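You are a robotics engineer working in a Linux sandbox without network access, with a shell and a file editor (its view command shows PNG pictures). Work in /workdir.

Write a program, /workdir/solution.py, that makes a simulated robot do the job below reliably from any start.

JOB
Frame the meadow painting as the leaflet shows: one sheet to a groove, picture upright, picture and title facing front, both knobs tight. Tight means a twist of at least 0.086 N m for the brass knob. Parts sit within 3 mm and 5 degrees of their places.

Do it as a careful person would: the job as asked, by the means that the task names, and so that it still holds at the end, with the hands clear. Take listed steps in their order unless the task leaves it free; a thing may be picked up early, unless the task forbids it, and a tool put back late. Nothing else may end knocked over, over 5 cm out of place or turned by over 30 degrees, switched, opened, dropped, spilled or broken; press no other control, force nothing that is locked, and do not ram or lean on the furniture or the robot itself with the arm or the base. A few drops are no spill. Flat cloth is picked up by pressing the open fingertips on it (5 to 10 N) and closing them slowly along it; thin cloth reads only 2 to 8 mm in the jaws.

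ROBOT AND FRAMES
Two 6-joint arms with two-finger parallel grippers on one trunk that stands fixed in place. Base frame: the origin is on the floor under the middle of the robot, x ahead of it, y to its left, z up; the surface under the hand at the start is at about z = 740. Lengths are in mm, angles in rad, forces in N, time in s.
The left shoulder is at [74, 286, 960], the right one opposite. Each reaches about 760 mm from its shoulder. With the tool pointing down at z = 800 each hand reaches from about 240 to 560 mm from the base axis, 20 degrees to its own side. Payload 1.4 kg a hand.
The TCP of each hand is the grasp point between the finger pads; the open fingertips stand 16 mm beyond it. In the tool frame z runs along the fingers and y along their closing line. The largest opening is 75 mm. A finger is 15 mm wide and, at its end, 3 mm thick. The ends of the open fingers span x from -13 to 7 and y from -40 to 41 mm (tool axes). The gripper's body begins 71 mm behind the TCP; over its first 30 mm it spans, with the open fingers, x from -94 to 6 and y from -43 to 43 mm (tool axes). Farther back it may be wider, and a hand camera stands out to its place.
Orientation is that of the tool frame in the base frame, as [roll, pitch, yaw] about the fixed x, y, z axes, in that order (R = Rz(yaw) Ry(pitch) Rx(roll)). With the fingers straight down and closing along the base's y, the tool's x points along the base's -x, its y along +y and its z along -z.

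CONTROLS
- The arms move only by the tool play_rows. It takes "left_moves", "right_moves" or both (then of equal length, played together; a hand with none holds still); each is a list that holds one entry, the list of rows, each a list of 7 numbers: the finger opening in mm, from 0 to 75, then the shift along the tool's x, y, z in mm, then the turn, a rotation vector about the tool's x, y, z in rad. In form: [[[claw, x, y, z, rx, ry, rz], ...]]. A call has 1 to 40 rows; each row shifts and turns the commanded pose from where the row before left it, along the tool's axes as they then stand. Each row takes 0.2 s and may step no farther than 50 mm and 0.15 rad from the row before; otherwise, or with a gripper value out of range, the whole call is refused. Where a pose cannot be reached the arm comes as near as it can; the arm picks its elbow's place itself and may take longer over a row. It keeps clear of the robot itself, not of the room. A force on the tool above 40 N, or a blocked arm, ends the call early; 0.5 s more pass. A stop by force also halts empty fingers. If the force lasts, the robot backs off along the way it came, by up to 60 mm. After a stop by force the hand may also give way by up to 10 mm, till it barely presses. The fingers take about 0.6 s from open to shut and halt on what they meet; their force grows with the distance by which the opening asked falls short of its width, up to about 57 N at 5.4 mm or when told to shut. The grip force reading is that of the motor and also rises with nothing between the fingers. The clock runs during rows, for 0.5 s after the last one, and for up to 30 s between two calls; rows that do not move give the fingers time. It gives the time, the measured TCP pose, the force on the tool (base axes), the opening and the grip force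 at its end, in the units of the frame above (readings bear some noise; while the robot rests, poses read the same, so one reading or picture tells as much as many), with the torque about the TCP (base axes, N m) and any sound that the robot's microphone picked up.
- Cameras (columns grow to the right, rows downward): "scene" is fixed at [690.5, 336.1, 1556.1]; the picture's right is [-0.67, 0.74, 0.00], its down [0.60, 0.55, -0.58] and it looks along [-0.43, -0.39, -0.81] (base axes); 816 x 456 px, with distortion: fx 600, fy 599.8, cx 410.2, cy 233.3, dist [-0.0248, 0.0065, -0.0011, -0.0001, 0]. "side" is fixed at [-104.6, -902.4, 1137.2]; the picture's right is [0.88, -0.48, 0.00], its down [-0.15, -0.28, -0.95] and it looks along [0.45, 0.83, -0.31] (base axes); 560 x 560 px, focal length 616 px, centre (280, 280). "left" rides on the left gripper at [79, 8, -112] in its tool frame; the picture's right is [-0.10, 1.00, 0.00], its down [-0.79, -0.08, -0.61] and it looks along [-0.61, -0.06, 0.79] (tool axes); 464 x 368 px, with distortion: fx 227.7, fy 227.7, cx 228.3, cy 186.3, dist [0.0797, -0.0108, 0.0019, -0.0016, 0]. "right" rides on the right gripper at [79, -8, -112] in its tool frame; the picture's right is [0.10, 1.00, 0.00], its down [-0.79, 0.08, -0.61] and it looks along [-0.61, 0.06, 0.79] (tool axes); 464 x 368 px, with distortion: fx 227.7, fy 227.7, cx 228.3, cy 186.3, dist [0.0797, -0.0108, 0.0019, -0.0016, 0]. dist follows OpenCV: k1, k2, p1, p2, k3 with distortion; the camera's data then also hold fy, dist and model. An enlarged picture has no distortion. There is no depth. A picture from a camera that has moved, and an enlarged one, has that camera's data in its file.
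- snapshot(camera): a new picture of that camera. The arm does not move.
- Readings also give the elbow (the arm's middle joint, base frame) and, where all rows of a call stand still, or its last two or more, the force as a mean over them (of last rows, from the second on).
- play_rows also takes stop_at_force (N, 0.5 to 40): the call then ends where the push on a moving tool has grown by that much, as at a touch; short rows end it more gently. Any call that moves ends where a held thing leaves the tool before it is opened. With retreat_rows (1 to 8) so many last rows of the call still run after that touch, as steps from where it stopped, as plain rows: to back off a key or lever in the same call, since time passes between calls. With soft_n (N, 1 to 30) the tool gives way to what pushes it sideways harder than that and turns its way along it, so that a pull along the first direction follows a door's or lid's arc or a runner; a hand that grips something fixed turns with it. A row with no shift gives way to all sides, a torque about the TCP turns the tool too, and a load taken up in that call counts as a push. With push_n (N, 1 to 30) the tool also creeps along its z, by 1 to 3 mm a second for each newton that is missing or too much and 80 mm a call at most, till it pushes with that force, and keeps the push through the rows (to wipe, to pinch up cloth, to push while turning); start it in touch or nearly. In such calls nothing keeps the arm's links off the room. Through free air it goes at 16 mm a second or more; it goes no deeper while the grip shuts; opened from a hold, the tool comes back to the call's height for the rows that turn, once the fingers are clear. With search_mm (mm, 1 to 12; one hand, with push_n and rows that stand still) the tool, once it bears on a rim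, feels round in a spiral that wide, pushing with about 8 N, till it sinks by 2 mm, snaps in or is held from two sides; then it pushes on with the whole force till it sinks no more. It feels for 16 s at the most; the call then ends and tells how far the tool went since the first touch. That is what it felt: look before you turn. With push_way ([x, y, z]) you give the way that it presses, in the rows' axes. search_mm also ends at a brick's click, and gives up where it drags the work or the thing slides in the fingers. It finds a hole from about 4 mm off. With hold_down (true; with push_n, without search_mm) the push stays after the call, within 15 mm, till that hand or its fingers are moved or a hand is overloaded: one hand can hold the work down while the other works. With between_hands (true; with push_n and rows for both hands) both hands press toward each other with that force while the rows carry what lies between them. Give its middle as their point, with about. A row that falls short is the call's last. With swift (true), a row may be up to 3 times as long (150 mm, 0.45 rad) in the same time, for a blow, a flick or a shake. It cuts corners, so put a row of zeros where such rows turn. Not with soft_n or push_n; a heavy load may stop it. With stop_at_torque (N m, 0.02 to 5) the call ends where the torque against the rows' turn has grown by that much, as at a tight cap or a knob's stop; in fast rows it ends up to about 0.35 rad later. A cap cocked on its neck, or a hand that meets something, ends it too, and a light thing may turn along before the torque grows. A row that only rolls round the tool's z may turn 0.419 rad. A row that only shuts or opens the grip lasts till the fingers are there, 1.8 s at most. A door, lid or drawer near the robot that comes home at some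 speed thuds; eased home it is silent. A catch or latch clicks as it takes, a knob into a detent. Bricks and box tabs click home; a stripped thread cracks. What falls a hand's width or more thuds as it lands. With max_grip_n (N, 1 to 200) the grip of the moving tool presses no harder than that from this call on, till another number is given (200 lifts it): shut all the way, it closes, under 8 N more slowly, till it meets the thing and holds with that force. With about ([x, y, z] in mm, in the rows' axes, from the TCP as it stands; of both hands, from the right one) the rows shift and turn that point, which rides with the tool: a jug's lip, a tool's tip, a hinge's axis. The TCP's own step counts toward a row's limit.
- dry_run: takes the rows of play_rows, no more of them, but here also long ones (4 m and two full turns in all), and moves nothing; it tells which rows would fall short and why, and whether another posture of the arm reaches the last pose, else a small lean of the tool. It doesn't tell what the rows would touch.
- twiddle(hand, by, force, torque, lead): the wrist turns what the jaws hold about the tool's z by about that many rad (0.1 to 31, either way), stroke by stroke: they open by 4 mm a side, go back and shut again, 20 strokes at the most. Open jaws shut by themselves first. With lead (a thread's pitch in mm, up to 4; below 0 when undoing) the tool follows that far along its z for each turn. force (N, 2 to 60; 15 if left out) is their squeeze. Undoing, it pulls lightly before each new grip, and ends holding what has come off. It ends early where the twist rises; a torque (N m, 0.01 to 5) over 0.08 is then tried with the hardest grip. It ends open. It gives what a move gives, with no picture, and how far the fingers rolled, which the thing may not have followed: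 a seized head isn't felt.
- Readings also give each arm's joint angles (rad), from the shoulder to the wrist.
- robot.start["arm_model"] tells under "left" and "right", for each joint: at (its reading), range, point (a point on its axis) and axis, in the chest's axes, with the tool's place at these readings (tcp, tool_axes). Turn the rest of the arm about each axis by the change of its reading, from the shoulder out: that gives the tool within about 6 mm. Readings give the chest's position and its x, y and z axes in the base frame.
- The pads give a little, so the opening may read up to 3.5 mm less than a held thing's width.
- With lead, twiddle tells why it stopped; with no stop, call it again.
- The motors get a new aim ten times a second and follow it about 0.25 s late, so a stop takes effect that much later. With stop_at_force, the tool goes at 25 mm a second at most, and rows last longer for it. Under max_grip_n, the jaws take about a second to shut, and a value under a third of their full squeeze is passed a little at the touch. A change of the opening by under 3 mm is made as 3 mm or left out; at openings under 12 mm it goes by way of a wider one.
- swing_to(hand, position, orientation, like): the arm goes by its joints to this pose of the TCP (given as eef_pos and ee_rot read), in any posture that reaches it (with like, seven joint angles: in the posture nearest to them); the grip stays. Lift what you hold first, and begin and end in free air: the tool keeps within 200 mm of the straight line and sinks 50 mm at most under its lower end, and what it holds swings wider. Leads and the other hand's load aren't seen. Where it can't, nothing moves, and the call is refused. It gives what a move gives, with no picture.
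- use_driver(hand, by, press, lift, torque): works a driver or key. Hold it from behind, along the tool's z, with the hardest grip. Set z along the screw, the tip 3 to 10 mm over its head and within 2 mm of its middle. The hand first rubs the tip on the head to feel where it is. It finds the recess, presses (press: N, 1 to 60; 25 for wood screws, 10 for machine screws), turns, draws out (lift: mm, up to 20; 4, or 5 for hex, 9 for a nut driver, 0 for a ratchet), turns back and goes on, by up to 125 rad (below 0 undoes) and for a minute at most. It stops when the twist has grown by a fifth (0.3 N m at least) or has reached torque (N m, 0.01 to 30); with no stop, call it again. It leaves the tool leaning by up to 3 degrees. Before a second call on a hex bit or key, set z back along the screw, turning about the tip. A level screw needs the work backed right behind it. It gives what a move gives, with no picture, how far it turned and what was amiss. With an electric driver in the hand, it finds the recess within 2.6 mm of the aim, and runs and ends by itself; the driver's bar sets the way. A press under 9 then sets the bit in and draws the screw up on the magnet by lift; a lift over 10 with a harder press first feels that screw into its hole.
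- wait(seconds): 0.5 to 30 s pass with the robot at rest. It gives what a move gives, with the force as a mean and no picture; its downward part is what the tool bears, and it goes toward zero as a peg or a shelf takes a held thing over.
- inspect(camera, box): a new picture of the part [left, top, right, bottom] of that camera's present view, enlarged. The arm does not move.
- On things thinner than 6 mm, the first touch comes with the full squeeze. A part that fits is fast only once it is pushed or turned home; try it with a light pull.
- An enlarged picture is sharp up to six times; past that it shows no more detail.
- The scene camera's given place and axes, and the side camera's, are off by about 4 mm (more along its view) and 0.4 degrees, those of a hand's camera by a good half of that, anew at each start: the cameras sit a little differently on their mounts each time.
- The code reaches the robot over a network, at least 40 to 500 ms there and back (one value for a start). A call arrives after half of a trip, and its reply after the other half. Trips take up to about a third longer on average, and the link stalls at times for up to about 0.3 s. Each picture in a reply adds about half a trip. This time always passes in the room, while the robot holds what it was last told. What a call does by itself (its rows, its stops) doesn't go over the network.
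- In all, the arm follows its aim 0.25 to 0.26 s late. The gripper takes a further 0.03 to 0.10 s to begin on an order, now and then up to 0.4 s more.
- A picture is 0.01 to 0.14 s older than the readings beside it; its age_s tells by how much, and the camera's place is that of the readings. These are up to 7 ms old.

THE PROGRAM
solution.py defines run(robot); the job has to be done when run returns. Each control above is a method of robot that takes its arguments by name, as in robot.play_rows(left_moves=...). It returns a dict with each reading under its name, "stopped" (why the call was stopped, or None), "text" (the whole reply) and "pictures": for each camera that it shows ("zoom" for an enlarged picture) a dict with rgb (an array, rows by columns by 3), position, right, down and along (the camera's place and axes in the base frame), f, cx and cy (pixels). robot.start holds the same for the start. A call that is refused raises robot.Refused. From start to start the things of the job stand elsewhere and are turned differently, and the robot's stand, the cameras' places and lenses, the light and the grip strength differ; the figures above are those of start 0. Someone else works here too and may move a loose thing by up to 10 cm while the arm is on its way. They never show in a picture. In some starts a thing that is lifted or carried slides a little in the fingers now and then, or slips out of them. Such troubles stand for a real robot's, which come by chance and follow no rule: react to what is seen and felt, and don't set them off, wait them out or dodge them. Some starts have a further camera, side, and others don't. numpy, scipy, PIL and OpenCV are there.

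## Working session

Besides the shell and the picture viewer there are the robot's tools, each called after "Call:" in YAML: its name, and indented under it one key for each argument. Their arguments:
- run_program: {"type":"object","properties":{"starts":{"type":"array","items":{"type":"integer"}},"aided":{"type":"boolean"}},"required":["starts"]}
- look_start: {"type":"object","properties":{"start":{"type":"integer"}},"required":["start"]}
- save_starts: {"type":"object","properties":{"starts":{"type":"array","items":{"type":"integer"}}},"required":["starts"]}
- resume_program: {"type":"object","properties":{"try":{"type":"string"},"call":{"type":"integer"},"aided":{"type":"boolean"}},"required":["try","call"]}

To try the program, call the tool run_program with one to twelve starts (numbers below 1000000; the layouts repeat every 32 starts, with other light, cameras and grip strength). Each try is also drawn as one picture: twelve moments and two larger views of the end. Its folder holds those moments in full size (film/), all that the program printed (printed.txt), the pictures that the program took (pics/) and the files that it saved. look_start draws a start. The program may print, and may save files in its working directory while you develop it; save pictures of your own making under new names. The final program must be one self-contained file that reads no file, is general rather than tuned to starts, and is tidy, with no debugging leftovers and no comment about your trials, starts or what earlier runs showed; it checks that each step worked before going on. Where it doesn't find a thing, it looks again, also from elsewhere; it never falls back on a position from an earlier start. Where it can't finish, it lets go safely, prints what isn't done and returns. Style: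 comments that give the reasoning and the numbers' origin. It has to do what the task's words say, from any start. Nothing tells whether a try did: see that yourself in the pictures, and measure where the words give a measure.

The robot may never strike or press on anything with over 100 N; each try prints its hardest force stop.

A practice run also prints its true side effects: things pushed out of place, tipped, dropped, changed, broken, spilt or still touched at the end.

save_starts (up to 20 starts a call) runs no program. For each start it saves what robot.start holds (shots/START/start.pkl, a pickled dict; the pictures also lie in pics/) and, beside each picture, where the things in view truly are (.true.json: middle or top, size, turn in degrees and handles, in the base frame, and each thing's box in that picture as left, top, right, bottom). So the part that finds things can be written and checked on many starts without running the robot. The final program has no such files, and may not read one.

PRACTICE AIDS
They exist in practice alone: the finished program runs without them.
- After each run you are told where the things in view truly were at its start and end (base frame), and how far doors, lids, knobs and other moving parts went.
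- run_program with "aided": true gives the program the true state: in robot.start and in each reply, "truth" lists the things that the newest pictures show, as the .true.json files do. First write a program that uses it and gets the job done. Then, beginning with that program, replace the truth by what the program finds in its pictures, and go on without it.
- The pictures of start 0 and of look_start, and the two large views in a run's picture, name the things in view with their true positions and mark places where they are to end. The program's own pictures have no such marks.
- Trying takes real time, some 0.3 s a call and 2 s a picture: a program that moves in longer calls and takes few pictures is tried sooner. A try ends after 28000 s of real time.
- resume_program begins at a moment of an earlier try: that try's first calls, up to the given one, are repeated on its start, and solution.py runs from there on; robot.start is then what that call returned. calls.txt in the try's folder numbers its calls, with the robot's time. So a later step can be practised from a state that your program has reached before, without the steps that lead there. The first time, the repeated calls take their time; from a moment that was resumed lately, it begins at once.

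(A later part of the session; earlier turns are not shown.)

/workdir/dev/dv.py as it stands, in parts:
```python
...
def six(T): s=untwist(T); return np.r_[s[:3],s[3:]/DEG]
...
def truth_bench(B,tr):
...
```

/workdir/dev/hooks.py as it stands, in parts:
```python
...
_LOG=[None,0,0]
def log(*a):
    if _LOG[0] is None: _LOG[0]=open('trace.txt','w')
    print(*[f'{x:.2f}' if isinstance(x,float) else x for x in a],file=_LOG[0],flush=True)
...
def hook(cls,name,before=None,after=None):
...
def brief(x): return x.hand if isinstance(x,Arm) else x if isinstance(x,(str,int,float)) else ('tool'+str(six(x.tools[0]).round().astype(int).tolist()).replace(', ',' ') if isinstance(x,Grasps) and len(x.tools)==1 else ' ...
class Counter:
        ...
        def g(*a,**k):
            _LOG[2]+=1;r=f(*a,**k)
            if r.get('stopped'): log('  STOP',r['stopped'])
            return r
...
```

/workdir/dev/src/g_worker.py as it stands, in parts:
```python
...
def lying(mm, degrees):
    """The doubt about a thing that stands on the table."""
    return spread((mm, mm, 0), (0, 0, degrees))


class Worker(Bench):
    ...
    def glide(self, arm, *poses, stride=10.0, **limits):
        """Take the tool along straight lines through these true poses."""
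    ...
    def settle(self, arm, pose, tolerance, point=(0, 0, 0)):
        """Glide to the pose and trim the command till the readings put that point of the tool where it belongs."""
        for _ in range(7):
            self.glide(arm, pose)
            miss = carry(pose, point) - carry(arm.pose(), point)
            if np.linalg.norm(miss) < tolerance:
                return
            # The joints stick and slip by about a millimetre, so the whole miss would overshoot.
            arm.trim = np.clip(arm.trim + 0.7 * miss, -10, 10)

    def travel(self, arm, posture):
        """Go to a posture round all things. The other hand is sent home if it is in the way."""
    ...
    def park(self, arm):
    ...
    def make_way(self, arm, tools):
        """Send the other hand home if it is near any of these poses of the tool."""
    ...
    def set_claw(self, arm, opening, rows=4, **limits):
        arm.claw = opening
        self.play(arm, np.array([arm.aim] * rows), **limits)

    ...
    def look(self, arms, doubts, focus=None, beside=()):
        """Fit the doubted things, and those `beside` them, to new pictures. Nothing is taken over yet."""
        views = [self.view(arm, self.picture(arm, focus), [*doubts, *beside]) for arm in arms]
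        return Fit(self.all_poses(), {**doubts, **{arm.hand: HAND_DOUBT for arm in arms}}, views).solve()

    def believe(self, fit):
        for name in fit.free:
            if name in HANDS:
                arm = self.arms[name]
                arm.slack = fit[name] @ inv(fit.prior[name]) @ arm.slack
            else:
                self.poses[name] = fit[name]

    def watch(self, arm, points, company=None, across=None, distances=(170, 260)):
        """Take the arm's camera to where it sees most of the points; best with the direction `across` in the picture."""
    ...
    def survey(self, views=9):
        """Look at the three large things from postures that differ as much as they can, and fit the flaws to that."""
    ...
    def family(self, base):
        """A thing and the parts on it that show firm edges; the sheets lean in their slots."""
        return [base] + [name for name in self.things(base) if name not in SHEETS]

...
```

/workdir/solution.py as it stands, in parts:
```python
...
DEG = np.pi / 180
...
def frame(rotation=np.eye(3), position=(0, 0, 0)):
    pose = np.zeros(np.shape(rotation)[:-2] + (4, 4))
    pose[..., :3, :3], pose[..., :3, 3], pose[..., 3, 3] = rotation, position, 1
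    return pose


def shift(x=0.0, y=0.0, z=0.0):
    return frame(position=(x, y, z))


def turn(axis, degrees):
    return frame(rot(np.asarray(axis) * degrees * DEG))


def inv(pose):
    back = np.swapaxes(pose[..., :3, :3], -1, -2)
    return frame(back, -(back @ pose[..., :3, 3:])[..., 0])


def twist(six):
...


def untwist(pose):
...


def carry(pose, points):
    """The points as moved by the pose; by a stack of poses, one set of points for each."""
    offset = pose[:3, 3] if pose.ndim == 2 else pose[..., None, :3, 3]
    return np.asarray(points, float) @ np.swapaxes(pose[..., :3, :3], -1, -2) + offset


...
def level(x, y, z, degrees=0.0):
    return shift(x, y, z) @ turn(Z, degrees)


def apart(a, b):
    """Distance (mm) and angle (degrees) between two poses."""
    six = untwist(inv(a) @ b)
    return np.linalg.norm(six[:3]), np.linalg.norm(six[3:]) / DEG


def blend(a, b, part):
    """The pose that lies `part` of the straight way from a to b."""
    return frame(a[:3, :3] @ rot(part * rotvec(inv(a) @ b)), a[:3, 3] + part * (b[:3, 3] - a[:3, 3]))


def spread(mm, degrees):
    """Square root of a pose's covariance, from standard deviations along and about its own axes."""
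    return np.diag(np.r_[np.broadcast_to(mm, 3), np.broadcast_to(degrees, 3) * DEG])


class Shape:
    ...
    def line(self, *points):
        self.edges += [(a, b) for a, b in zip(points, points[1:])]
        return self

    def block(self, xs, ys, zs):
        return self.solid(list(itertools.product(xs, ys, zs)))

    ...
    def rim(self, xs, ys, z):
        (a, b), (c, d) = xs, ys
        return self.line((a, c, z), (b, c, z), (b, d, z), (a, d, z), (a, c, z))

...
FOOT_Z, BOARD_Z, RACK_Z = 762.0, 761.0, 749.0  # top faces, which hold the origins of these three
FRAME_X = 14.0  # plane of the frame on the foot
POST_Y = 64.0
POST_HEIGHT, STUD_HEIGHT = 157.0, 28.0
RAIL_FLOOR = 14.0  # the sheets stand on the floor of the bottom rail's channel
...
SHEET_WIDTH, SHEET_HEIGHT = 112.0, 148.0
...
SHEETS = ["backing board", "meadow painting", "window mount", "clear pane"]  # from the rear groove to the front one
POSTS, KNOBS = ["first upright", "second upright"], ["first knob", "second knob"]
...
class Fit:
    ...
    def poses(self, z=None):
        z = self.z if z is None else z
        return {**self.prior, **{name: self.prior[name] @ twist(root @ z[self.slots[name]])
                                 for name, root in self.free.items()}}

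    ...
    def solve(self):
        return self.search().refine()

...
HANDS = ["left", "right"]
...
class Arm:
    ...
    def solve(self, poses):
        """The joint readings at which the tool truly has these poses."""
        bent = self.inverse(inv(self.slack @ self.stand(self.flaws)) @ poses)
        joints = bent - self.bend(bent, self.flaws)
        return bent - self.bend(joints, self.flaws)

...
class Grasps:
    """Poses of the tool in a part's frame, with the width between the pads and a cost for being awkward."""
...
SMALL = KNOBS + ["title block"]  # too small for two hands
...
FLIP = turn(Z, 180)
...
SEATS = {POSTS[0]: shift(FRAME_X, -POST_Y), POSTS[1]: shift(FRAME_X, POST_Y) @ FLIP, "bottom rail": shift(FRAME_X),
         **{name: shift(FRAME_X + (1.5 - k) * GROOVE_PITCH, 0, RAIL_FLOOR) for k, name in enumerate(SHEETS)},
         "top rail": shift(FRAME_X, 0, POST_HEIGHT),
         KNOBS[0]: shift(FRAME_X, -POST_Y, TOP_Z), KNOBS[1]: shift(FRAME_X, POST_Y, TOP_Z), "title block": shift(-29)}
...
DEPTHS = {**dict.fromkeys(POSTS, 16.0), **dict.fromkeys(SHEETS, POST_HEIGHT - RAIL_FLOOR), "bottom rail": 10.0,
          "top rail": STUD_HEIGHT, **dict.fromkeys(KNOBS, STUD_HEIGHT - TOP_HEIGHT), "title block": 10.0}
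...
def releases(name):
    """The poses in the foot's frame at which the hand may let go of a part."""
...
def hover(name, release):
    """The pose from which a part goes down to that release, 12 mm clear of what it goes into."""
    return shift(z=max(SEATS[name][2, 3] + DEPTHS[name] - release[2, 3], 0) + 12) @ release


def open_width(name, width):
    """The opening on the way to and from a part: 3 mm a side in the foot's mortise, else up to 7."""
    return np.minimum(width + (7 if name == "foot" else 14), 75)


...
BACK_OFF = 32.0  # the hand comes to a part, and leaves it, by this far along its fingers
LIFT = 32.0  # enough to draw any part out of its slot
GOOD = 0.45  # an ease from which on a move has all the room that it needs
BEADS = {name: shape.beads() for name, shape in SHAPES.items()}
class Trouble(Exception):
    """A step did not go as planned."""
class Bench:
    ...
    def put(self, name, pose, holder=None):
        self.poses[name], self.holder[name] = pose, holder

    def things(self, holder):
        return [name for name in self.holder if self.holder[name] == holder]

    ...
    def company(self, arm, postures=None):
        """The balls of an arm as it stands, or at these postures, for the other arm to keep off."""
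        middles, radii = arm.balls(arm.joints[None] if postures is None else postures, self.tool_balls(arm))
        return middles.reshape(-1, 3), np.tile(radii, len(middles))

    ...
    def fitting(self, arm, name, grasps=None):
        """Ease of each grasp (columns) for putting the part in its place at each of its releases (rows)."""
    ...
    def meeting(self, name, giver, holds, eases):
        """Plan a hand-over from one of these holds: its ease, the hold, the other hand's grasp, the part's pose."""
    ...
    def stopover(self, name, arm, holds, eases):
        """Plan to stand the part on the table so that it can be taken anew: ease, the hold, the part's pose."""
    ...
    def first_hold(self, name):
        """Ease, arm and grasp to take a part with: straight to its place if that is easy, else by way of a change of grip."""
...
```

```bash
cd /workdir && python - <<'EOF'
s=open('/workdir/dev/src/g_worker.py').read()
s=s.replace('''            if np.linalg.norm(miss) < tolerance:
''','''            if np.linalg.norm(miss * (1, 1, 0.5)) < tolerance:  # height matters least
''')
open('/workdir/dev/src/g_worker.py','w').write(s)
EOF
cat > dev/src/i_job.py <<'EOF'


# ---------------------------------------------------------------------------
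# Taking, handing over and fitting the parts
# ---------------------------------------------------------------------------

AWAY = shift(z=-BACK_OFF)
POST_DOUBT = spread((0.3, 0.3, 0.1), (0.4, 0.2, 0.7))  # an upright has 0.4 mm of play in its mortise


class Fitter(Worker):

    def hold(self, name):
        """The present hold on a part, as a list of one grasp."""
        return Grasps(inv(self.poses[name]), self.grasp[name].widths, 0, self.grasp[name].fits)

    def slide(self, name, scale=1.0):
        """The doubt about a held part: flat pads let it slide along them and turn about their closing line."""
        hold = inv(self.poses[name])
        turns, zero = hold[:3, :3], np.zeros((3, 3))
        adjoint = np.block([[turns, np.cross(np.eye(3), hold[:3, 3]) @ turns], [zero, turns]])
        return adjoint @ spread((2 * scale, 0.7, 2 * scale), (0.4, 2 * scale, 0.5))

    def loose(self, name):
        """The doubts about a part that is not in a hand, and about what it stands on."""
        holder = self.holder[name]
        if holder is None:
            return {name: lying(2.5, 1) if name == "foot" else spread((3, 3, 1), (2, 2, 3))}
        if name in SHEETS:
            return {holder: lying(2, 0.6), name: spread((0.4, 2.5, 0.2), (0.2, 1.5, 0.3))}
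        return {holder: lying(2, 0.6), name: POST_DOUBT if name in POSTS else lying(2, 2)}

    def take(self, arm, name, grasp):
        tool, width = grasp.tools[0], grasp.widths[0]
        start = self.pose(name) @ tool
        self.make_way(arm, [start @ AWAY, start, shift(z=LIFT) @ start])
        self.set_claw(arm, open_width(name, width))
        self.travel(arm, arm.solve(start @ AWAY)[0])
        doubts = self.loose(name)
        fit = self.look([arm], doubts, beside=self.family(self.holder[name]) if self.holder[name] else ())
        self.believe(fit)
        if name in SHEETS and self.holder[name] == "rack":
            # The fingers set a sheet upright as they shut, so that it comes out of its slot without a side load.
            self.poses[name] = shift(*self.poses[name][:3, 3])
        self.close_on(arm, name, grasp)
        if name != "foot":
            self.glide(arm, shift(z=LIFT) @ arm.pose(arm.goal), stride=5)

    def close_on(self, arm, name, grasp):
        target = self.pose(name) @ grasp.tools[0]
        self.settle(arm, target @ shift(z=-0.8 * BACK_OFF), 1.2)
        self.glide(arm, target, stride=6)
        self.settle(arm, target, 0.9)
        pose = self.pose(name)
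        self.set_claw(arm, 0, max_grip_n=200)
        if not -4.5 < arm.opening - grasp.widths[0] < 2.5:
            raise Trouble(f"the {arm.hand} hand missed the {name}")
        # The pads centre the part between them and turn its faces their way.
        off = untwist(inv(arm.pose()) @ pose @ grasp.tools[0]) * (1, 0, 1, 0, 1, 0)
        self.put(name, twist(off) @ inv(grasp.tools[0]), arm.hand)
        self.grasp[name] = grasp

    def let_go(self, arm, name, holder):
        pose = self.pose(name)
        self.set_claw(arm, open_width(name, self.grasp[name].widths[0]))
        self.put(name, pose if holder is None else inv(self.pose(holder)) @ pose, holder)
        self.glide(arm, arm.pose(arm.goal) @ AWAY, stride=6)

    def hand_over(self, giver, name, grasp, pose):
        taker = self.other(giver)
        self.travel(giver, giver.solve(pose @ inv(self.poses[name]))[0])
        self.set_claw(taker, open_width(name, grasp.widths[0]))
        self.travel(taker, taker.solve(self.pose(name) @ grasp.tools[0] @ AWAY)[0])
        self.believe(self.look([giver, taker], {name: self.slide(name)}))
        width = self.grasp[name].widths[0]
        self.close_on(taker, name, grasp)
        self.set_claw(giver, open_width(name, width))
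        self.glide(giver, giver.pose(giver.goal) @ AWAY, stride=6)

    def site(self, name):
        """The foot's pose; for what goes on top of the uprights, shifted and turned as their tops are."""
        foot = self.pose("foot")
        if name in POSTS + ["bottom rail", "title block"]:
            return foot
        tops = np.array([carry(self.poses[post], (0, 0, POST_HEIGHT)) for post in POSTS])
        middle = tops[KNOBS.index(name)] - SEATS[name][:3, 3] + (FRAME_X, 0, 0) if name in KNOBS else tops.mean(axis=0)
        across = np.arctan2(*(tops[1] - tops[0])[:2]) / DEG
        return foot @ level(*middle[:2], 0, 0 if name in KNOBS else -across) @ shift(-FRAME_X)

    def frame_doubts(self):
        return {"foot": lying(2, 0.7), **{name: POST_DOUBT for name in POSTS if self.holder[name] == "foot"}}

    def mouth(self, name):
        """Points round the opening that the part goes into, in the foot's frame."""
        x, y, z = SEATS[name][:3, 3]
        if name in POSTS + ["bottom rail", "title block"]:
            return np.array([(x + a, y + b, 0) for a in (-15, 15) for b in (-35, 35)])
        return np.array([(FRAME_X + a, b, POST_HEIGHT + c) for a in (-16, 16) for c in (2, 30)
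                         for b in ((y - 12, y + 12) if name in KNOBS else (-POST_Y, -45, 45, POST_Y))])

    def line_up(self, arm, name, release):
        """Bring the part near its place, and measure it and the frame with both cameras."""
        other, above = self.other(arm), hover(name, release)
        # The studs leave a sheet only 5 mm a side, so it waits in front of them.
        wait = shift(-30) @ above if name in SHEETS else above
        tools = self.site(name) @ np.array([wait, above, blend(above, release, 0.5), release]) @ inv(self.poses[name])
        tools = np.r_[tools, tools[-1:] @ AWAY]
        self.make_way(arm, tools)
        self.travel(arm, arm.solve(tools[0])[0])
        mouth = carry(self.pose("foot"), self.mouth(name))
        self.watch(other, mouth, self.company(arm, arm.solve(tools)), self.pose("foot")[:3, 1] if name in SHEETS else None)
        beads = carry(self.pose(name), BEADS[name])
        focus = np.r_[mouth, beads[beads[:, 2] < beads[:, 2].min() + 50]]
        for _ in range(3):
            fit = self.look([arm, other], {**self.frame_doubts(), name: self.slide(name)}, focus,
                            [part for part in self.things("foot") if part.endswith("rail")])
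            self.believe(fit)
            target = self.site(name) @ wait
            if apart(self.pose(name), target)[0] < 5:
                break
            self.glide(arm, target @ inv(self.poses[name]))

    def steer(self, arm, name, *poses, **how):
        """Take the held part through these poses in the frame of its site."""
        self.glide(arm, *(self.site(name) @ np.array(poses) @ inv(self.poses[name])), **how)

    def aim_at(self, arm, name, pose, point):
        self.settle(arm, self.site(name) @ pose @ inv(self.poses[name]), 0.5, carry(self.poses[name], point))

    def lag(self, arm):
        """How far the hand stays above where it was sent."""
        return arm.pose()[2, 3] - arm.pose(arm.goal)[2, 3]

    def insert(self, arm, name, release):
        """Lower a part with tenons or holes into its seat, circling a little if it stands on the rim."""
        depth = DEPTHS[name]
        self.steer(arm, name, shift(z=depth + 4) @ release)
        self.aim_at(arm, name, shift(z=depth + 2) @ release, (0, 0, -min(depth, 16) * (name != "top rail")))
        for height in sorted({max(depth - 16, -3), -3}, reverse=True):
            low = shift(z=height) @ release
            self.steer(arm, name, low, stride=2.5)
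            for radius in (1.5, 3):
                if self.lag(arm) > 3.5 + max(-height, 0):
                    self.steer(arm, name, *[turn(Z, a)[:3, 0] * radius for a in ()], *[shift(*(radius * turn(Z, a)[:3, 0])) @ low for a in range(0, 405, 45)], low, stride=1.5)
            if self.lag(arm) > 3.5 + max(-height, 0):
                self.steer(arm, name, hover(name, release), stride=5)
                raise Trouble(f"the {name} did not go in")
        self.steer(arm, name, shift(z=-1) @ release)

    def thread(self, arm, name, release):
        """A sheet has only 1 mm of room a side. So it goes in by one corner, which then makes room for the other."""
        top = shift(z=DEPTHS[name]) @ SEATS[name]

        def tipped(side, out, height):
            corner = side * SHEET_WIDTH / 2
            return top @ shift(0, corner + side * out, height) @ turn(X, -4 * side) @ shift(0, -corner)

        def room(side):
            return arm.room(arm.solve(self.site(name) @ tipped(side, -2.5, 4) @ inv(self.poses[name])))[0]

        side = max((-1, 1), key=room)
        self.steer(arm, name, hover(name, release), tipped(side, -2.5, 6))
        self.aim_at(arm, name, tipped(side, -2.5, 3.5), (0, side * SHEET_WIDTH / 2, 0))
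        self.steer(arm, name, tipped(side, -2.5, -5), tipped(side, 1.8, -5), tipped(side, 1.8, -19), stride=2)
        if self.lag(arm) > 6:
            self.steer(arm, name, hover(name, release), stride=5)
            raise Trouble(f"the {name} did not enter its grooves")
        self.steer(arm, name, shift(z=-28) @ top, stride=2)
        tips = carry(self.site(name) @ release @ inv(self.poses[name]), [(-6, 0, 16), (6, 0, 16)])[:, 2].min()
        # However the sheet sits in the fingers, their tips stop just above the sheets that are in.
        release = shift(z=FOOT_Z + RAIL_FLOOR + SHEET_HEIGHT + 2.5 - tips) @ release
        self.steer(arm, name, release, stride=7)
        if self.lag(arm) > 6:
            raise Trouble(f"the {name} sticks in its grooves")

    def fit_part(self, arm, name):
        eases = self.fitting(arm, name, self.hold(name))[:, 0]
        release = releases(name)[eases.argmax()]
        self.line_up(arm, name, release)
        if name in SHEETS:
            self.thread(arm, name, release)
        elif name == "bottom rail":
            self.aim_at(arm, name, shift(z=6) @ release, (0, 0, -10))
            self.steer(arm, name, release, stride=2)
        else:
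            self.insert(arm, name, release)
        self.let_go(arm, name, "foot")
        self.poses[name] = SEATS[name] @ (FLIP if eases.argmax() else np.eye(4))
        other = self.other(arm)
        beads = carry(self.pose(name), BEADS[name])
        fit = self.look([arm, other], {**self.frame_doubts(), name: spread((2, 1, 3), (1, 5 if name == "bottom rail" else 1, 1))}, beads)
        self.believe(fit)

    def do(self, name):
        for _ in range(6):
            holder = self.holder[name]
            if holder not in HANDS:
                ease, arm, grasp = self.first_hold(name)
                if ease <= 0:
                    raise Trouble(f"no way to take the {name}")
                self.take(arm, name, grasp)
                continue
            arm, hold = self.arms[holder], self.hold(name)
            direct = self.fitting(arm, name, hold).max()
            if direct < GOOD - 0.15:
                if name not in SMALL:
                    ease, _, grasp, pose = self.meeting(name, arm, hold, np.ones(1))
                    if ease > max(direct, 0):
                        self.hand_over(arm, name, grasp, pose)
                        continue
                if name not in POSTS + SHEETS:
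                    ease, _, pose = self.stopover(name, arm, hold, np.ones(1))
                    if ease > max(direct, 0):
                        self.set_down(arm, name, pose)
                        continue
            return self.fit_part(arm, name)

    def set_down(self, arm, name, pose):
        tool = pose @ inv(self.poses[name])
        self.make_way(arm, [shift(z=LIFT) @ tool, tool, tool @ AWAY])
        self.travel(arm, arm.solve(shift(z=LIFT) @ tool)[0])
        self.believe(self.look([arm], {name: self.slide(name)}))
        tool = pose @ inv(self.poses[name])
        self.settle(arm, shift(z=5) @ tool, 1)
        self.glide(arm, shift(z=-1.5) @ tool, stride=2)
        self.let_go(arm, name, None)
        self.put(name, pose)
EOF
python - <<'EOF'
s=open('/workdir/dev/src/i_job.py').read()
s=s.replace("*[turn(Z, a)[:3, 0] * radius for a in ()], ","").replace('''class Fitter(Worker):

''','''class Fitter(Worker):

    def __init__(self, robot):
        super().__init__(robot)
        self.grasp = {}  # with which each part was last taken

''')
open('/workdir/dev/src/i_job.py','w').write(s)
EOF
cat >> dev/hooks.py <<'EOF'
for _n in ('take','hand_over','set_down','fit_part','line_up','insert','thread','let_go','park','screw','move_foot','find','press','tighten'):
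    hook(Fitter,_n,before=(lambda n:lambda s,*a,**k:log(n,*[brief(x) for x in a],f'c{_LOG[2]}'))(_n))
hook(Fitter,'lag',after=lambda s,r,arm:log('  lag',float(r),(arm.pose()[:3,3]-arm.pose(arm.goal)[:3,3]).round(1),s.reply[arm.hand+'_contact_force']))
hook(Fitter,'close_on',after=lambda s,r,arm,name,g:log('  width',s.reply[arm.hand+'_gripper_width'],'of',g.widths[0],s.reply[arm.hand+'_grip_force'],six(s.poses[name]@g.tools[0]).round(1)))
def load_state(W,blob):
    import base64,zlib
    d,n=pickle.loads(zlib.decompress(base64.b64decode(blob)));_LOG[2]=n
    for h,a in d.pop('arms').items(): W.arms[h].__dict__.update(a)
    d['grasp']={k:Grasps(*v) for k,v in d['grasp'].items()};W.__dict__.update(d)
def save_state(W,tag):
    d={k:v for k,v in W.__dict__.items() if k not in('robot','reply')};d['arms']={h:a.__dict__ for h,a in W.arms.items()}
    d['grasp']={k:(g.tools,g.widths,g.costs,g.fits) for k,g in W.grasp.items()}
    pickle.dump((d,_LOG[2]),open(f'state_{_LOG[2]}.pkl','wb'));log('STATE',tag,'call',_LOG[2])
EOF
cat > dev/run1.py <<'EOF'
def run(robot):
    W=Fitter(Counter(robot))
    if 'STATE' in globals(): load_state(W,STATE)
    else:
        truth_bench(W,robot.start['truth']);W.margin=20
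        for a in W.arms.values(): W.park(a)
        W.survey()
    for n in SEATS:
        if W.holder[n]=='foot' or n in KNOBS: continue
        save_state(W,n)
        try: W.do(n)
        except Trouble as e: print(n,e);break
EOF
cat > dev/mk.sh <<'EOF'
#!/bin/bash
# mk.sh run1 [state.pkl]
cd /workdir; cat dev/src/[a-z]_*.py dev/dv.py dev/hooks.py ${1:+dev/$1.py} > solution.py
[ -n "$2" ] && python -c "import base64,zlib;print('STATE='+repr(base64.b64encode(zlib.compress(open('$2','rb').read()))))" >> solution.py
python -m py_compile solution.py
EOF
dev/mk.sh run1
```

```text
(no output)
```

Call:
run_program:
  starts: [6]
  aided: true

```text
start 6: the program ran to its end; ended at 206 s after 84 calls; force stops 0; side effects: frame upright1 is still touched; picture: runs/010_start6/film.png
truly, at the start (base frame, mm): frame foot middle [414.0, -136.0, 751.0], turned -109.0 degrees; frame upright middle [440.0, -307.0, 845.0], turned -81.0 degrees; frame upright middle [451.0, -377.0, 845.0], turned -81.0 degrees; bottom rail middle [228.0, -351.0, 755.0], turned 79.0 degrees; top rail middle [343.0, -458.0, 771.0], turned -81.0 degrees; title block middle [227.0, -240.0, 752.0], turned 134.0 degrees; clear pane middle [296.0, 203.0, 823.0], turned -86.0 degrees; window mount middle [302.0, 63.0, 823.0], turned -86.0 degrees; meadow painting middle [398.0, 210.0, 823.0], turned -86.0 degrees; backing board middle [407.0, 70.0, 823.0], turned -86.0 degrees; brass knob middle [315.0, -310.0, 772.0], turned -81.0 degrees; brass knob middle [322.0, -355.0, 772.0], turned -81.0 degrees; sheet rack middle [349.0, 136.0, 755.0], turned -86.0 degrees; frame parts board middle [393.0, -404.0, 750.0], turned -81.0 degrees; frame leaflet middle [642.0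, -148.0, 873.0], turned -92.0 degrees
truly, at the end (base frame, mm): frame foot middle [414.0, -136.0, 751.0], turned -109.0 degrees; frame upright middle [408.0, -199.0, 847.0], turned -108.0 degrees; frame upright middle [447.0, -84.0, 873.0], turned 71.0 degrees; bottom rail middle [228.0, -351.0, 755.0], turned 79.0 degrees; top rail middle [343.0, -458.0, 771.0], turned -81.0 degrees; clear pane middle [296.0, 203.0, 823.0], turned -86.0 degrees; window mount middle [302.0, 63.0, 823.0], turned -86.0 degrees; meadow painting middle [398.0, 210.0, 823.0], turned -86.0 degrees; backing board middle [407.0, 70.0, 823.0], turned -86.0 degrees; brass knob middle [315.0, -310.0, 772.0], turned -81.0 degrees; brass knob middle [322.0, -355.0, 772.0], turned -81.0 degrees; frame leaflet middle [642.0, -148.0, 873.0], turned -92.0 degrees; sheet rack middle [349.0, 136.0, 755.0], turned -86.0 degrees; frame parts board middle [393.0, -404.0, 750.0], turned -81.0 degrees
second upright no free way for the left hand
```

```bash
cd /workdir && ls dev dev/src runs | head -100 && wc -l dev/src/*.py
```

```text
dev:
dv.py
err.pkl
fits.pkl
fits2.pkl
hooks.py
lib0.py
mk.sh
mont.py
probe1.py
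probe2.py
run1.py
src
t1.py
t10.py
t11.py
t12.py
t13.py
t2.py
t3.py
t4.py
t5.py
t6.py
t7.py
t8.py
t9.py

dev/src:
a_geom.py
b_shapes.py
c_vision.py
d_kin.py
e_grasps.py
f_bench.py
g_worker.py
i_job.py

runs:
002_start0
003_start5
004_start0
005_start0
006_start19
006_start5
006_start6
007_start0
007_start7
007_start8
008_start0
008_start8
009_start0
009_start8
010_start6
  198 dev/src/a_geom.py
  123 dev/src/b_shapes.py
  231 dev/src/c_vision.py
  152 dev/src/d_kin.py
  116 dev/src/e_grasps.py
  270 dev/src/f_bench.py
  241 dev/src/g_worker.py
  231 dev/src/i_job.py
 1562 total
```

```bash
cd /workdir && cat dev/src/a_geom.py dev/src/b_shapes.py
```

```text
import copy
import functools
import itertools

import cv2
import numpy as np
from scipy.optimize import least_squares
from scipy.sparse.csgraph import dijkstra
from scipy.spatial import ConvexHull
from scipy.spatial.distance import cdist
from scipy.spatial.transform import Rotation

DEG = np.pi / 180
X, Y, Z = np.eye(3)


# ---------------------------------------------------------------------------
# Rigid poses: 4 x 4 matrices or stacks of them, lengths in mm
# ---------------------------------------------------------------------------

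def rot(vector):
    if np.ndim(vector) > 1:
        return Rotation.from_rotvec(vector).as_matrix()
    return cv2.Rodrigues(np.asarray(vector, float))[0]


def rotvec(matrix):
    return Rotation.from_matrix(matrix[..., :3, :3]).as_rotvec()


def frame(rotation=np.eye(3), position=(0, 0, 0)):
    pose = np.zeros(np.shape(rotation)[:-2] + (4, 4))
    pose[..., :3, :3], pose[..., :3, 3], pose[..., 3, 3] = rotation, position, 1
    return pose


def shift(x=0.0, y=0.0, z=0.0):
    return frame(position=(x, y, z))


def turn(axis, degrees):
    return frame(rot(np.asarray(axis) * degrees * DEG))


def inv(pose):
    back = np.swapaxes(pose[..., :3, :3], -1, -2)
    return frame(back, -(back @ pose[..., :3, 3:])[..., 0])


def twist(six):
    return frame(rot(six[..., 3:]), six[..., :3])


def untwist(pose):
    return np.concatenate([pose[..., :3, 3], rotvec(pose)], axis=-1)


def carry(pose, points):
    """The points as moved by the pose; by a stack of poses, one set of points for each."""
    offset = pose[:3, 3] if pose.ndim == 2 else pose[..., None, :3, 3]
    return np.asarray(points, float) @ np.swapaxes(pose[..., :3, :3], -1, -2) + offset


def unit(vector):
    return vector / np.linalg.norm(vector, axis=-1, keepdims=True)


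def heading(pose):
    """Turn about the vertical in degrees."""
    return np.arctan2(pose[1, 0], pose[0, 0]) / DEG


def lean(pose):
    """Angle between the pose's z and the vertical in degrees."""
    return np.arccos(np.clip(pose[2, 2], -1, 1)) / DEG


def level(x, y, z, degrees=0.0):
    return shift(x, y, z) @ turn(Z, degrees)


def apart(a, b):
    """Distance (mm) and angle (degrees) between two poses."""
    six = untwist(inv(a) @ b)
    return np.linalg.norm(six[:3]), np.linalg.norm(six[3:]) / DEG


def blend(a, b, part):
    """The pose that lies `part` of the straight way from a to b."""
    return frame(a[:3, :3] @ rot(part * rotvec(inv(a) @ b)), a[:3, 3] + part * (b[:3, 3] - a[:3, 3]))


def spread(mm, degrees):
    """Square root of a pose's covariance, from standard deviations along and about its own axes."""
    return np.diag(np.r_[np.broadcast_to(mm, 3), np.broadcast_to(degrees, 3) * DEG])


class Shape:
    """A body as the cameras see it (edges, round outlines) and as it blocks (convex solids)."""

    def __init__(self):
        self.edges, self.rods, self.balls, self.solids, self.corners = [], [], [], [], np.zeros((0, 3))

    def solid(self, points):
        hull = ConvexHull(points)
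        self.solids.append(np.unique(hull.equations.round(6), axis=0))
        self.corners = np.r_[self.corners, np.asarray(points, float)[hull.vertices]]
        return self

    def line(self, *points):
        self.edges += [(a, b) for a, b in zip(points, points[1:])]
        return self

    def block(self, xs, ys, zs):
        return self.solid(list(itertools.product(xs, ys, zs)))

    def box(self, xs, ys, zs):
        for z in zs:
            self.rim(xs, ys, z)
        for x, y in itertools.product(xs, ys):
            self.line((x, y, zs[0]), (x, y, zs[1]))
        return self.block(xs, ys, zs)

    def rim(self, xs, ys, z):
        (a, b), (c, d) = xs, ys
        return self.line((a, c, z), (b, c, z), (b, d, z), (a, d, z), (a, c, z))

    def profile(self, outline, ys):
        """Edges of an outline in x and z that is drawn out along y."""
        for y in ys:
            self.line(*[(x, y, z) for x, z in outline + outline[:1]])
        for x, z in outline:
            self.line((x, ys[0], z), (x, ys[1], z))
        return self

    def ring(self, x, y, z, radius, sides=16):
        # The chords straddle the circle, so that on average they lie on it.
        reach = radius * 1.5 / (0.5 + np.cos(np.pi / sides))
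        angles = np.linspace(0, 2 * np.pi, sides + 1)
        return self.line(*[(x + reach * np.cos(a), y + reach * np.sin(a), z) for a in angles])

    def rod(self, x, y, zs, radius):
        self.rods.append((x, y, zs, radius))
        angles = np.arange(12) * np.pi / 6
        return self.solid([(x + radius * np.cos(a), y + radius * np.sin(a), z) for a in angles for z in zs])

    def ball(self, middle, radius):
        self.balls.append((np.array(middle, float), radius))
        ways = np.array([w for w in itertools.product((-1, 0, 1), repeat=3) if any(w)], float)
        return self.solid(middle + 0.97 * radius * unit(ways))

    def outline(self, eye):
        """All straight edges, and the outlines that the rods and balls have for an eye at that place."""
        edges = list(self.edges)
        for middle, radius in self.balls:
            across = np.linalg.svd([eye - middle])[2][1:]
            angles = np.linspace(0, 2 * np.pi, 17)
            rim = middle + 1.01 * radius * np.c_[np.cos(angles), np.sin(angles)] @ across
            edges += zip(rim, rim[1:])
        for x, y, zs, radius in self.rods:
            to_eye = eye[:2] - (x, y)
            far = np.linalg.norm(to_eye)
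            if far > 1.5 * radius:
                for side in (-1, 1):
                    a = np.arctan2(to_eye[1], to_eye[0]) + side * np.arccos(radius / far)
                    edges.append([(x + radius * np.cos(a), y + radius * np.sin(a), z) for z in zs])
        return np.array(edges, float).reshape(-1, 2, 3)

    def hides(self, points, eye, grow=-0.15):
        """Which of the points lie behind this body for the eye (all in the body's frame)."""
        hidden = np.zeros(len(points), bool)
        for planes in self.solids:
            outside = points @ planes[:, :3].T + planes[:, 3] - grow
            rate = (eye - points) @ planes[:, :3].T
            cut = -outside / np.where(np.abs(rate) < 1e-9, 1e-9, rate)
            enter = np.where(rate <= -1e-9, cut, 0).max(axis=1)
            leave = np.where(rate > -1e-9, cut, 1).min(axis=1)
            hidden |= (leave > np.maximum(enter, 0)) & (enter < 1)
        return hidden

    def gap(self, points):
        """Distance of each point from this body (a lower bound; below 0 inside)."""
        beyond = points - np.clip(points, self.corners.min(axis=0), self.corners.max(axis=0))
        gap = np.sqrt(np.einsum("...k,...k->...", beyond, beyond))
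        near = gap < 60
        faces = np.min([(p[:, :3] @ points[near].T + p[:, 3:]).max(axis=0) for p in self.solids], axis=0)
        gap[near] = np.where(gap[near] > 0, np.maximum(gap[near], faces), faces)
        return gap

    def beads(self, spacing=12):
        """Points on the corners and along the edges."""
        runs = [np.linspace(a, b, int(np.linalg.norm(np.subtract(a, b)) / spacing) + 2) for a, b in self.edges]
        points = np.concatenate([self.corners] + runs)
        return points[np.unique(np.round(points / 5), axis=0, return_index=True)[1]]


def span(middle, size):
    return middle - size / 2, middle + size / 2


# ---------------------------------------------------------------------------
# The kit, measured in enlarged pictures. All bodies have x toward the back of
# the frame, y to its left and z up.
# ---------------------------------------------------------------------------

TABLE_Z = 740.0
FOOT_Z, BOARD_Z, RACK_Z = 762.0, 761.0, 749.0  # top faces, which hold the origins of these three
FRAME_X = 14.0  # plane of the frame on the foot
POST_Y = 64.0
POST_HEIGHT, STUD_HEIGHT = 157.0, 28.0
RAIL_FLOOR = 14.0  # the sheets stand on the floor of the bottom rail's channel
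GROOVE_PITCH, GROOVE_WIDTH = 6.2, 3.1
SHEET_WIDTH, SHEET_HEIGHT = 112.0, 148.0
TOP_HEIGHT = 20.0
SHEETS = ["backing board", "meadow painting", "window mount", "clear pane"]  # from the rear groove to the front one
POSTS, KNOBS = ["first upright", "second upright"], ["first knob", "second knob"]


def foot_shape():
    shape = Shape().box(span(0, 96), span(0, 190), (-20, 0))
    for side in (-1, 1):
        shape.rim(span(FRAME_X, 22.8), span(side * POST_Y, 12.8), 0)
    return shape.rim(span(FRAME_X, 10.8), span(0, 60.8), 0).rim(span(-29, 8.8), span(0, 40.8), 0)


def board_shape():
    shape = Shape().box(span(0, 190), span(0, 260), (-20.7, 0))
    return shape.rim(span(0, 8.8), span(85, 40.8), 0).rim(span(45, 10.8), span(-65, 60.8), 0)


def rack_shape():
    shape = Shape().box(span(0, 160), span(0, 280), (-8, 0))
    for x, y, side in itertools.product((-50, 52), (-70, 70), (-1, 1)):
        shape.box(span(x + side * 5.5, 8), span(y, 80), (0, 22))
    return shape


def post_shape():
    """Origin on the shoulder above the tenon; the grooves face +y."""
    shape, top = Shape(), POST_HEIGHT
    shape.block((-16, 16), (-7, 7), (0, top)).box((-11, 11), (-6, 6), (-14.5, 0))
    shape.rod(0, 0, (top, top + STUD_HEIGHT - 1), 2.4).rim((-16, 16), (-7, 7), top)
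    shape.line((-16, 13, 0), (-16, -7, 0), (16, -7, 0), (16, 13, 0))
    walls = [-16] + [k * GROOVE_PITCH + s * GROOVE_WIDTH / 2 for k in (-1.5, -0.5, 0.5, 1.5) for s in (-1, 1)] + [16]
    for a, b in zip(walls[::2], walls[1::2]):
        # The last 4 mm of each rib are bevelled as a lead-in for the sheets.
        shape.block((a, b), (7, 13), (0, top - 2)).line((a, 13, top - 4), (a, 13, 0), (b, 13, 0), (b, 13, top - 4))
    return shape.line((-16, -7, 0), (-16, -7, top)).line((16, -7, 0), (16, -7, top))


def rail_shape():
    """Origin on the shoulder above the tenon."""
    ys = span(0, 100.6)
    half = [(16, 0), (16, 20), (11.7, 20), (11.7, RAIL_FLOOR)]
    shape = Shape().profile(half + [(-x, z) for x, z in half[::-1]], ys).box((-5, 5), (-30, 30), (-8.5, 0))
    return shape.block((-16, 16), ys, (0, RAIL_FLOOR)).block((-16, -11.7), ys, (0, 20)).block((11.7, 16), ys, (0, 20))


def top_shape():
    """Origin under the middle; the channel for the sheets opens downward."""
    ys = span(0, 142)
    half = [(11.7, 6), (11.7, 0), (16, 0), (16, TOP_HEIGHT)]
    shape = Shape().profile(half + [(-x, z) for x, z in half[::-1]], ys).block((-16, 16), ys, (6, TOP_HEIGHT))
    shape.block((-16, -11.7), ys, (0, 6.5)).block((11.7, 16), ys, (0, 6.5))
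    return shape.ring(0, -POST_Y, TOP_HEIGHT, 3.15, 8).ring(0, POST_Y, TOP_HEIGHT, 3.15, 8)


def title_shape():
    """Origin on the shoulder above the tenon; the plate is on the sloping face."""
    section, ys = [(-8, 0), (8, 0), (8, 14.3), (-0.9, 14.3)], span(0, 68)
    shape = Shape().profile(section, ys).solid([(x, y, z) for x, z in section for y in ys])
    return shape.box((-4, 4), (-20, 20), (-8.5, 0))


def knob_shape():
    """Origin under the middle: a knurled collar with a ball on it."""
    return Shape().rod(0, 0, (1.5, 10), 8.9).ring(0, 0, 10, 8.9).ball((0, 0, 15.3), 6.3)


def sheet_shape():
    """Origin under the middle of the lower edge."""
    return Shape().box((-1, 1), span(0, SHEET_WIDTH), (0, SHEET_HEIGHT))


def leaflet_shape():
    """Origin under the lower edge of its sheet, which leans back by 30 degrees."""
    shape = Shape().line((0, -210, 0), (0, 210, 0), (153, 210, 265), (153, -210, 265), (0, -210, 0))
    return shape.solid([(x, y, z) for x, z in ((0, 0), (153, 265), (193, 0)) for y in (-210, 210)])


# The slab that the arms stand on, the mast behind them, and the table.
SURROUNDINGS = (Shape().block((-80, 166), span(0, 870), (795, 864)).block((-100, 30), span(0, 120), (860, 1800))
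                .block((0, 2000), span(0, 3000), (TABLE_Z - 300, TABLE_Z)))

SHAPES = {"leaflet": leaflet_shape(), "foot": foot_shape(), "board": board_shape(), "rack": rack_shape(),
          "bottom rail": rail_shape(), "top rail": top_shape(), "title block": title_shape(),
          **dict.fromkeys(POSTS, post_shape()), **dict.fromkeys(KNOBS, knob_shape()),
          **dict.fromkeys(SHEETS, sheet_shape())}

# Where the board and the rack keep their parts.
STORED = {POSTS[0]: ("board", shift(62, 85)), POSTS[1]: ("board", shift(62, 15)),
          KNOBS[0]: ("board", shift(-62, 105)), KNOBS[1]: ("board", shift(-62, 60)),
          "top rail": ("board", shift(-58, -45)),
          **{name: ("rack", shift(x, y)) for name, (x, y) in zip(SHEETS, [(52, -70), (52, 70), (-50, -70), (-50, 70)])}}


# A finger is a wedge with a straight edge at x = 6. Its sections: z, the x of the slanting edge, thickness.
FINGER = np.array([(16, -6, 3), (-8, -26, 6), (-26, -44, 10), (-42, -66, 16), (-56, -95, 21), (-71, -95, 21)], float)


@functools.lru_cache(maxsize=None)
def hand_shape(opening):
    """The hand in the tool's frame, measured in side views."""
    shape = Shape()
    for side in (-1, 1):
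        for pair in zip(FINGER, FINGER[1:]):
            shape.solid([(x, side * (opening / 2 + y), z) for z, far, thick in pair
                         for x, y in ((6, 0), (6, thick), (far, 0), (far, min(thick, 3 + thick / 3)))])
    shape.block((-95, 6), (-42, 42), (-93, -64)).block((-96, -73), (-14, 14), (-110, -93))
    shape.rod(-44, 0, (-198, -93), 30).block((-20, 80), (-14, 14), (-130, -115))
    return shape.solid([(88 + x, y, -125 + z) for x, z in ((18, 0), (0, 18), (-18, 0), (0, -18)) for y in (-23, 23)])
```

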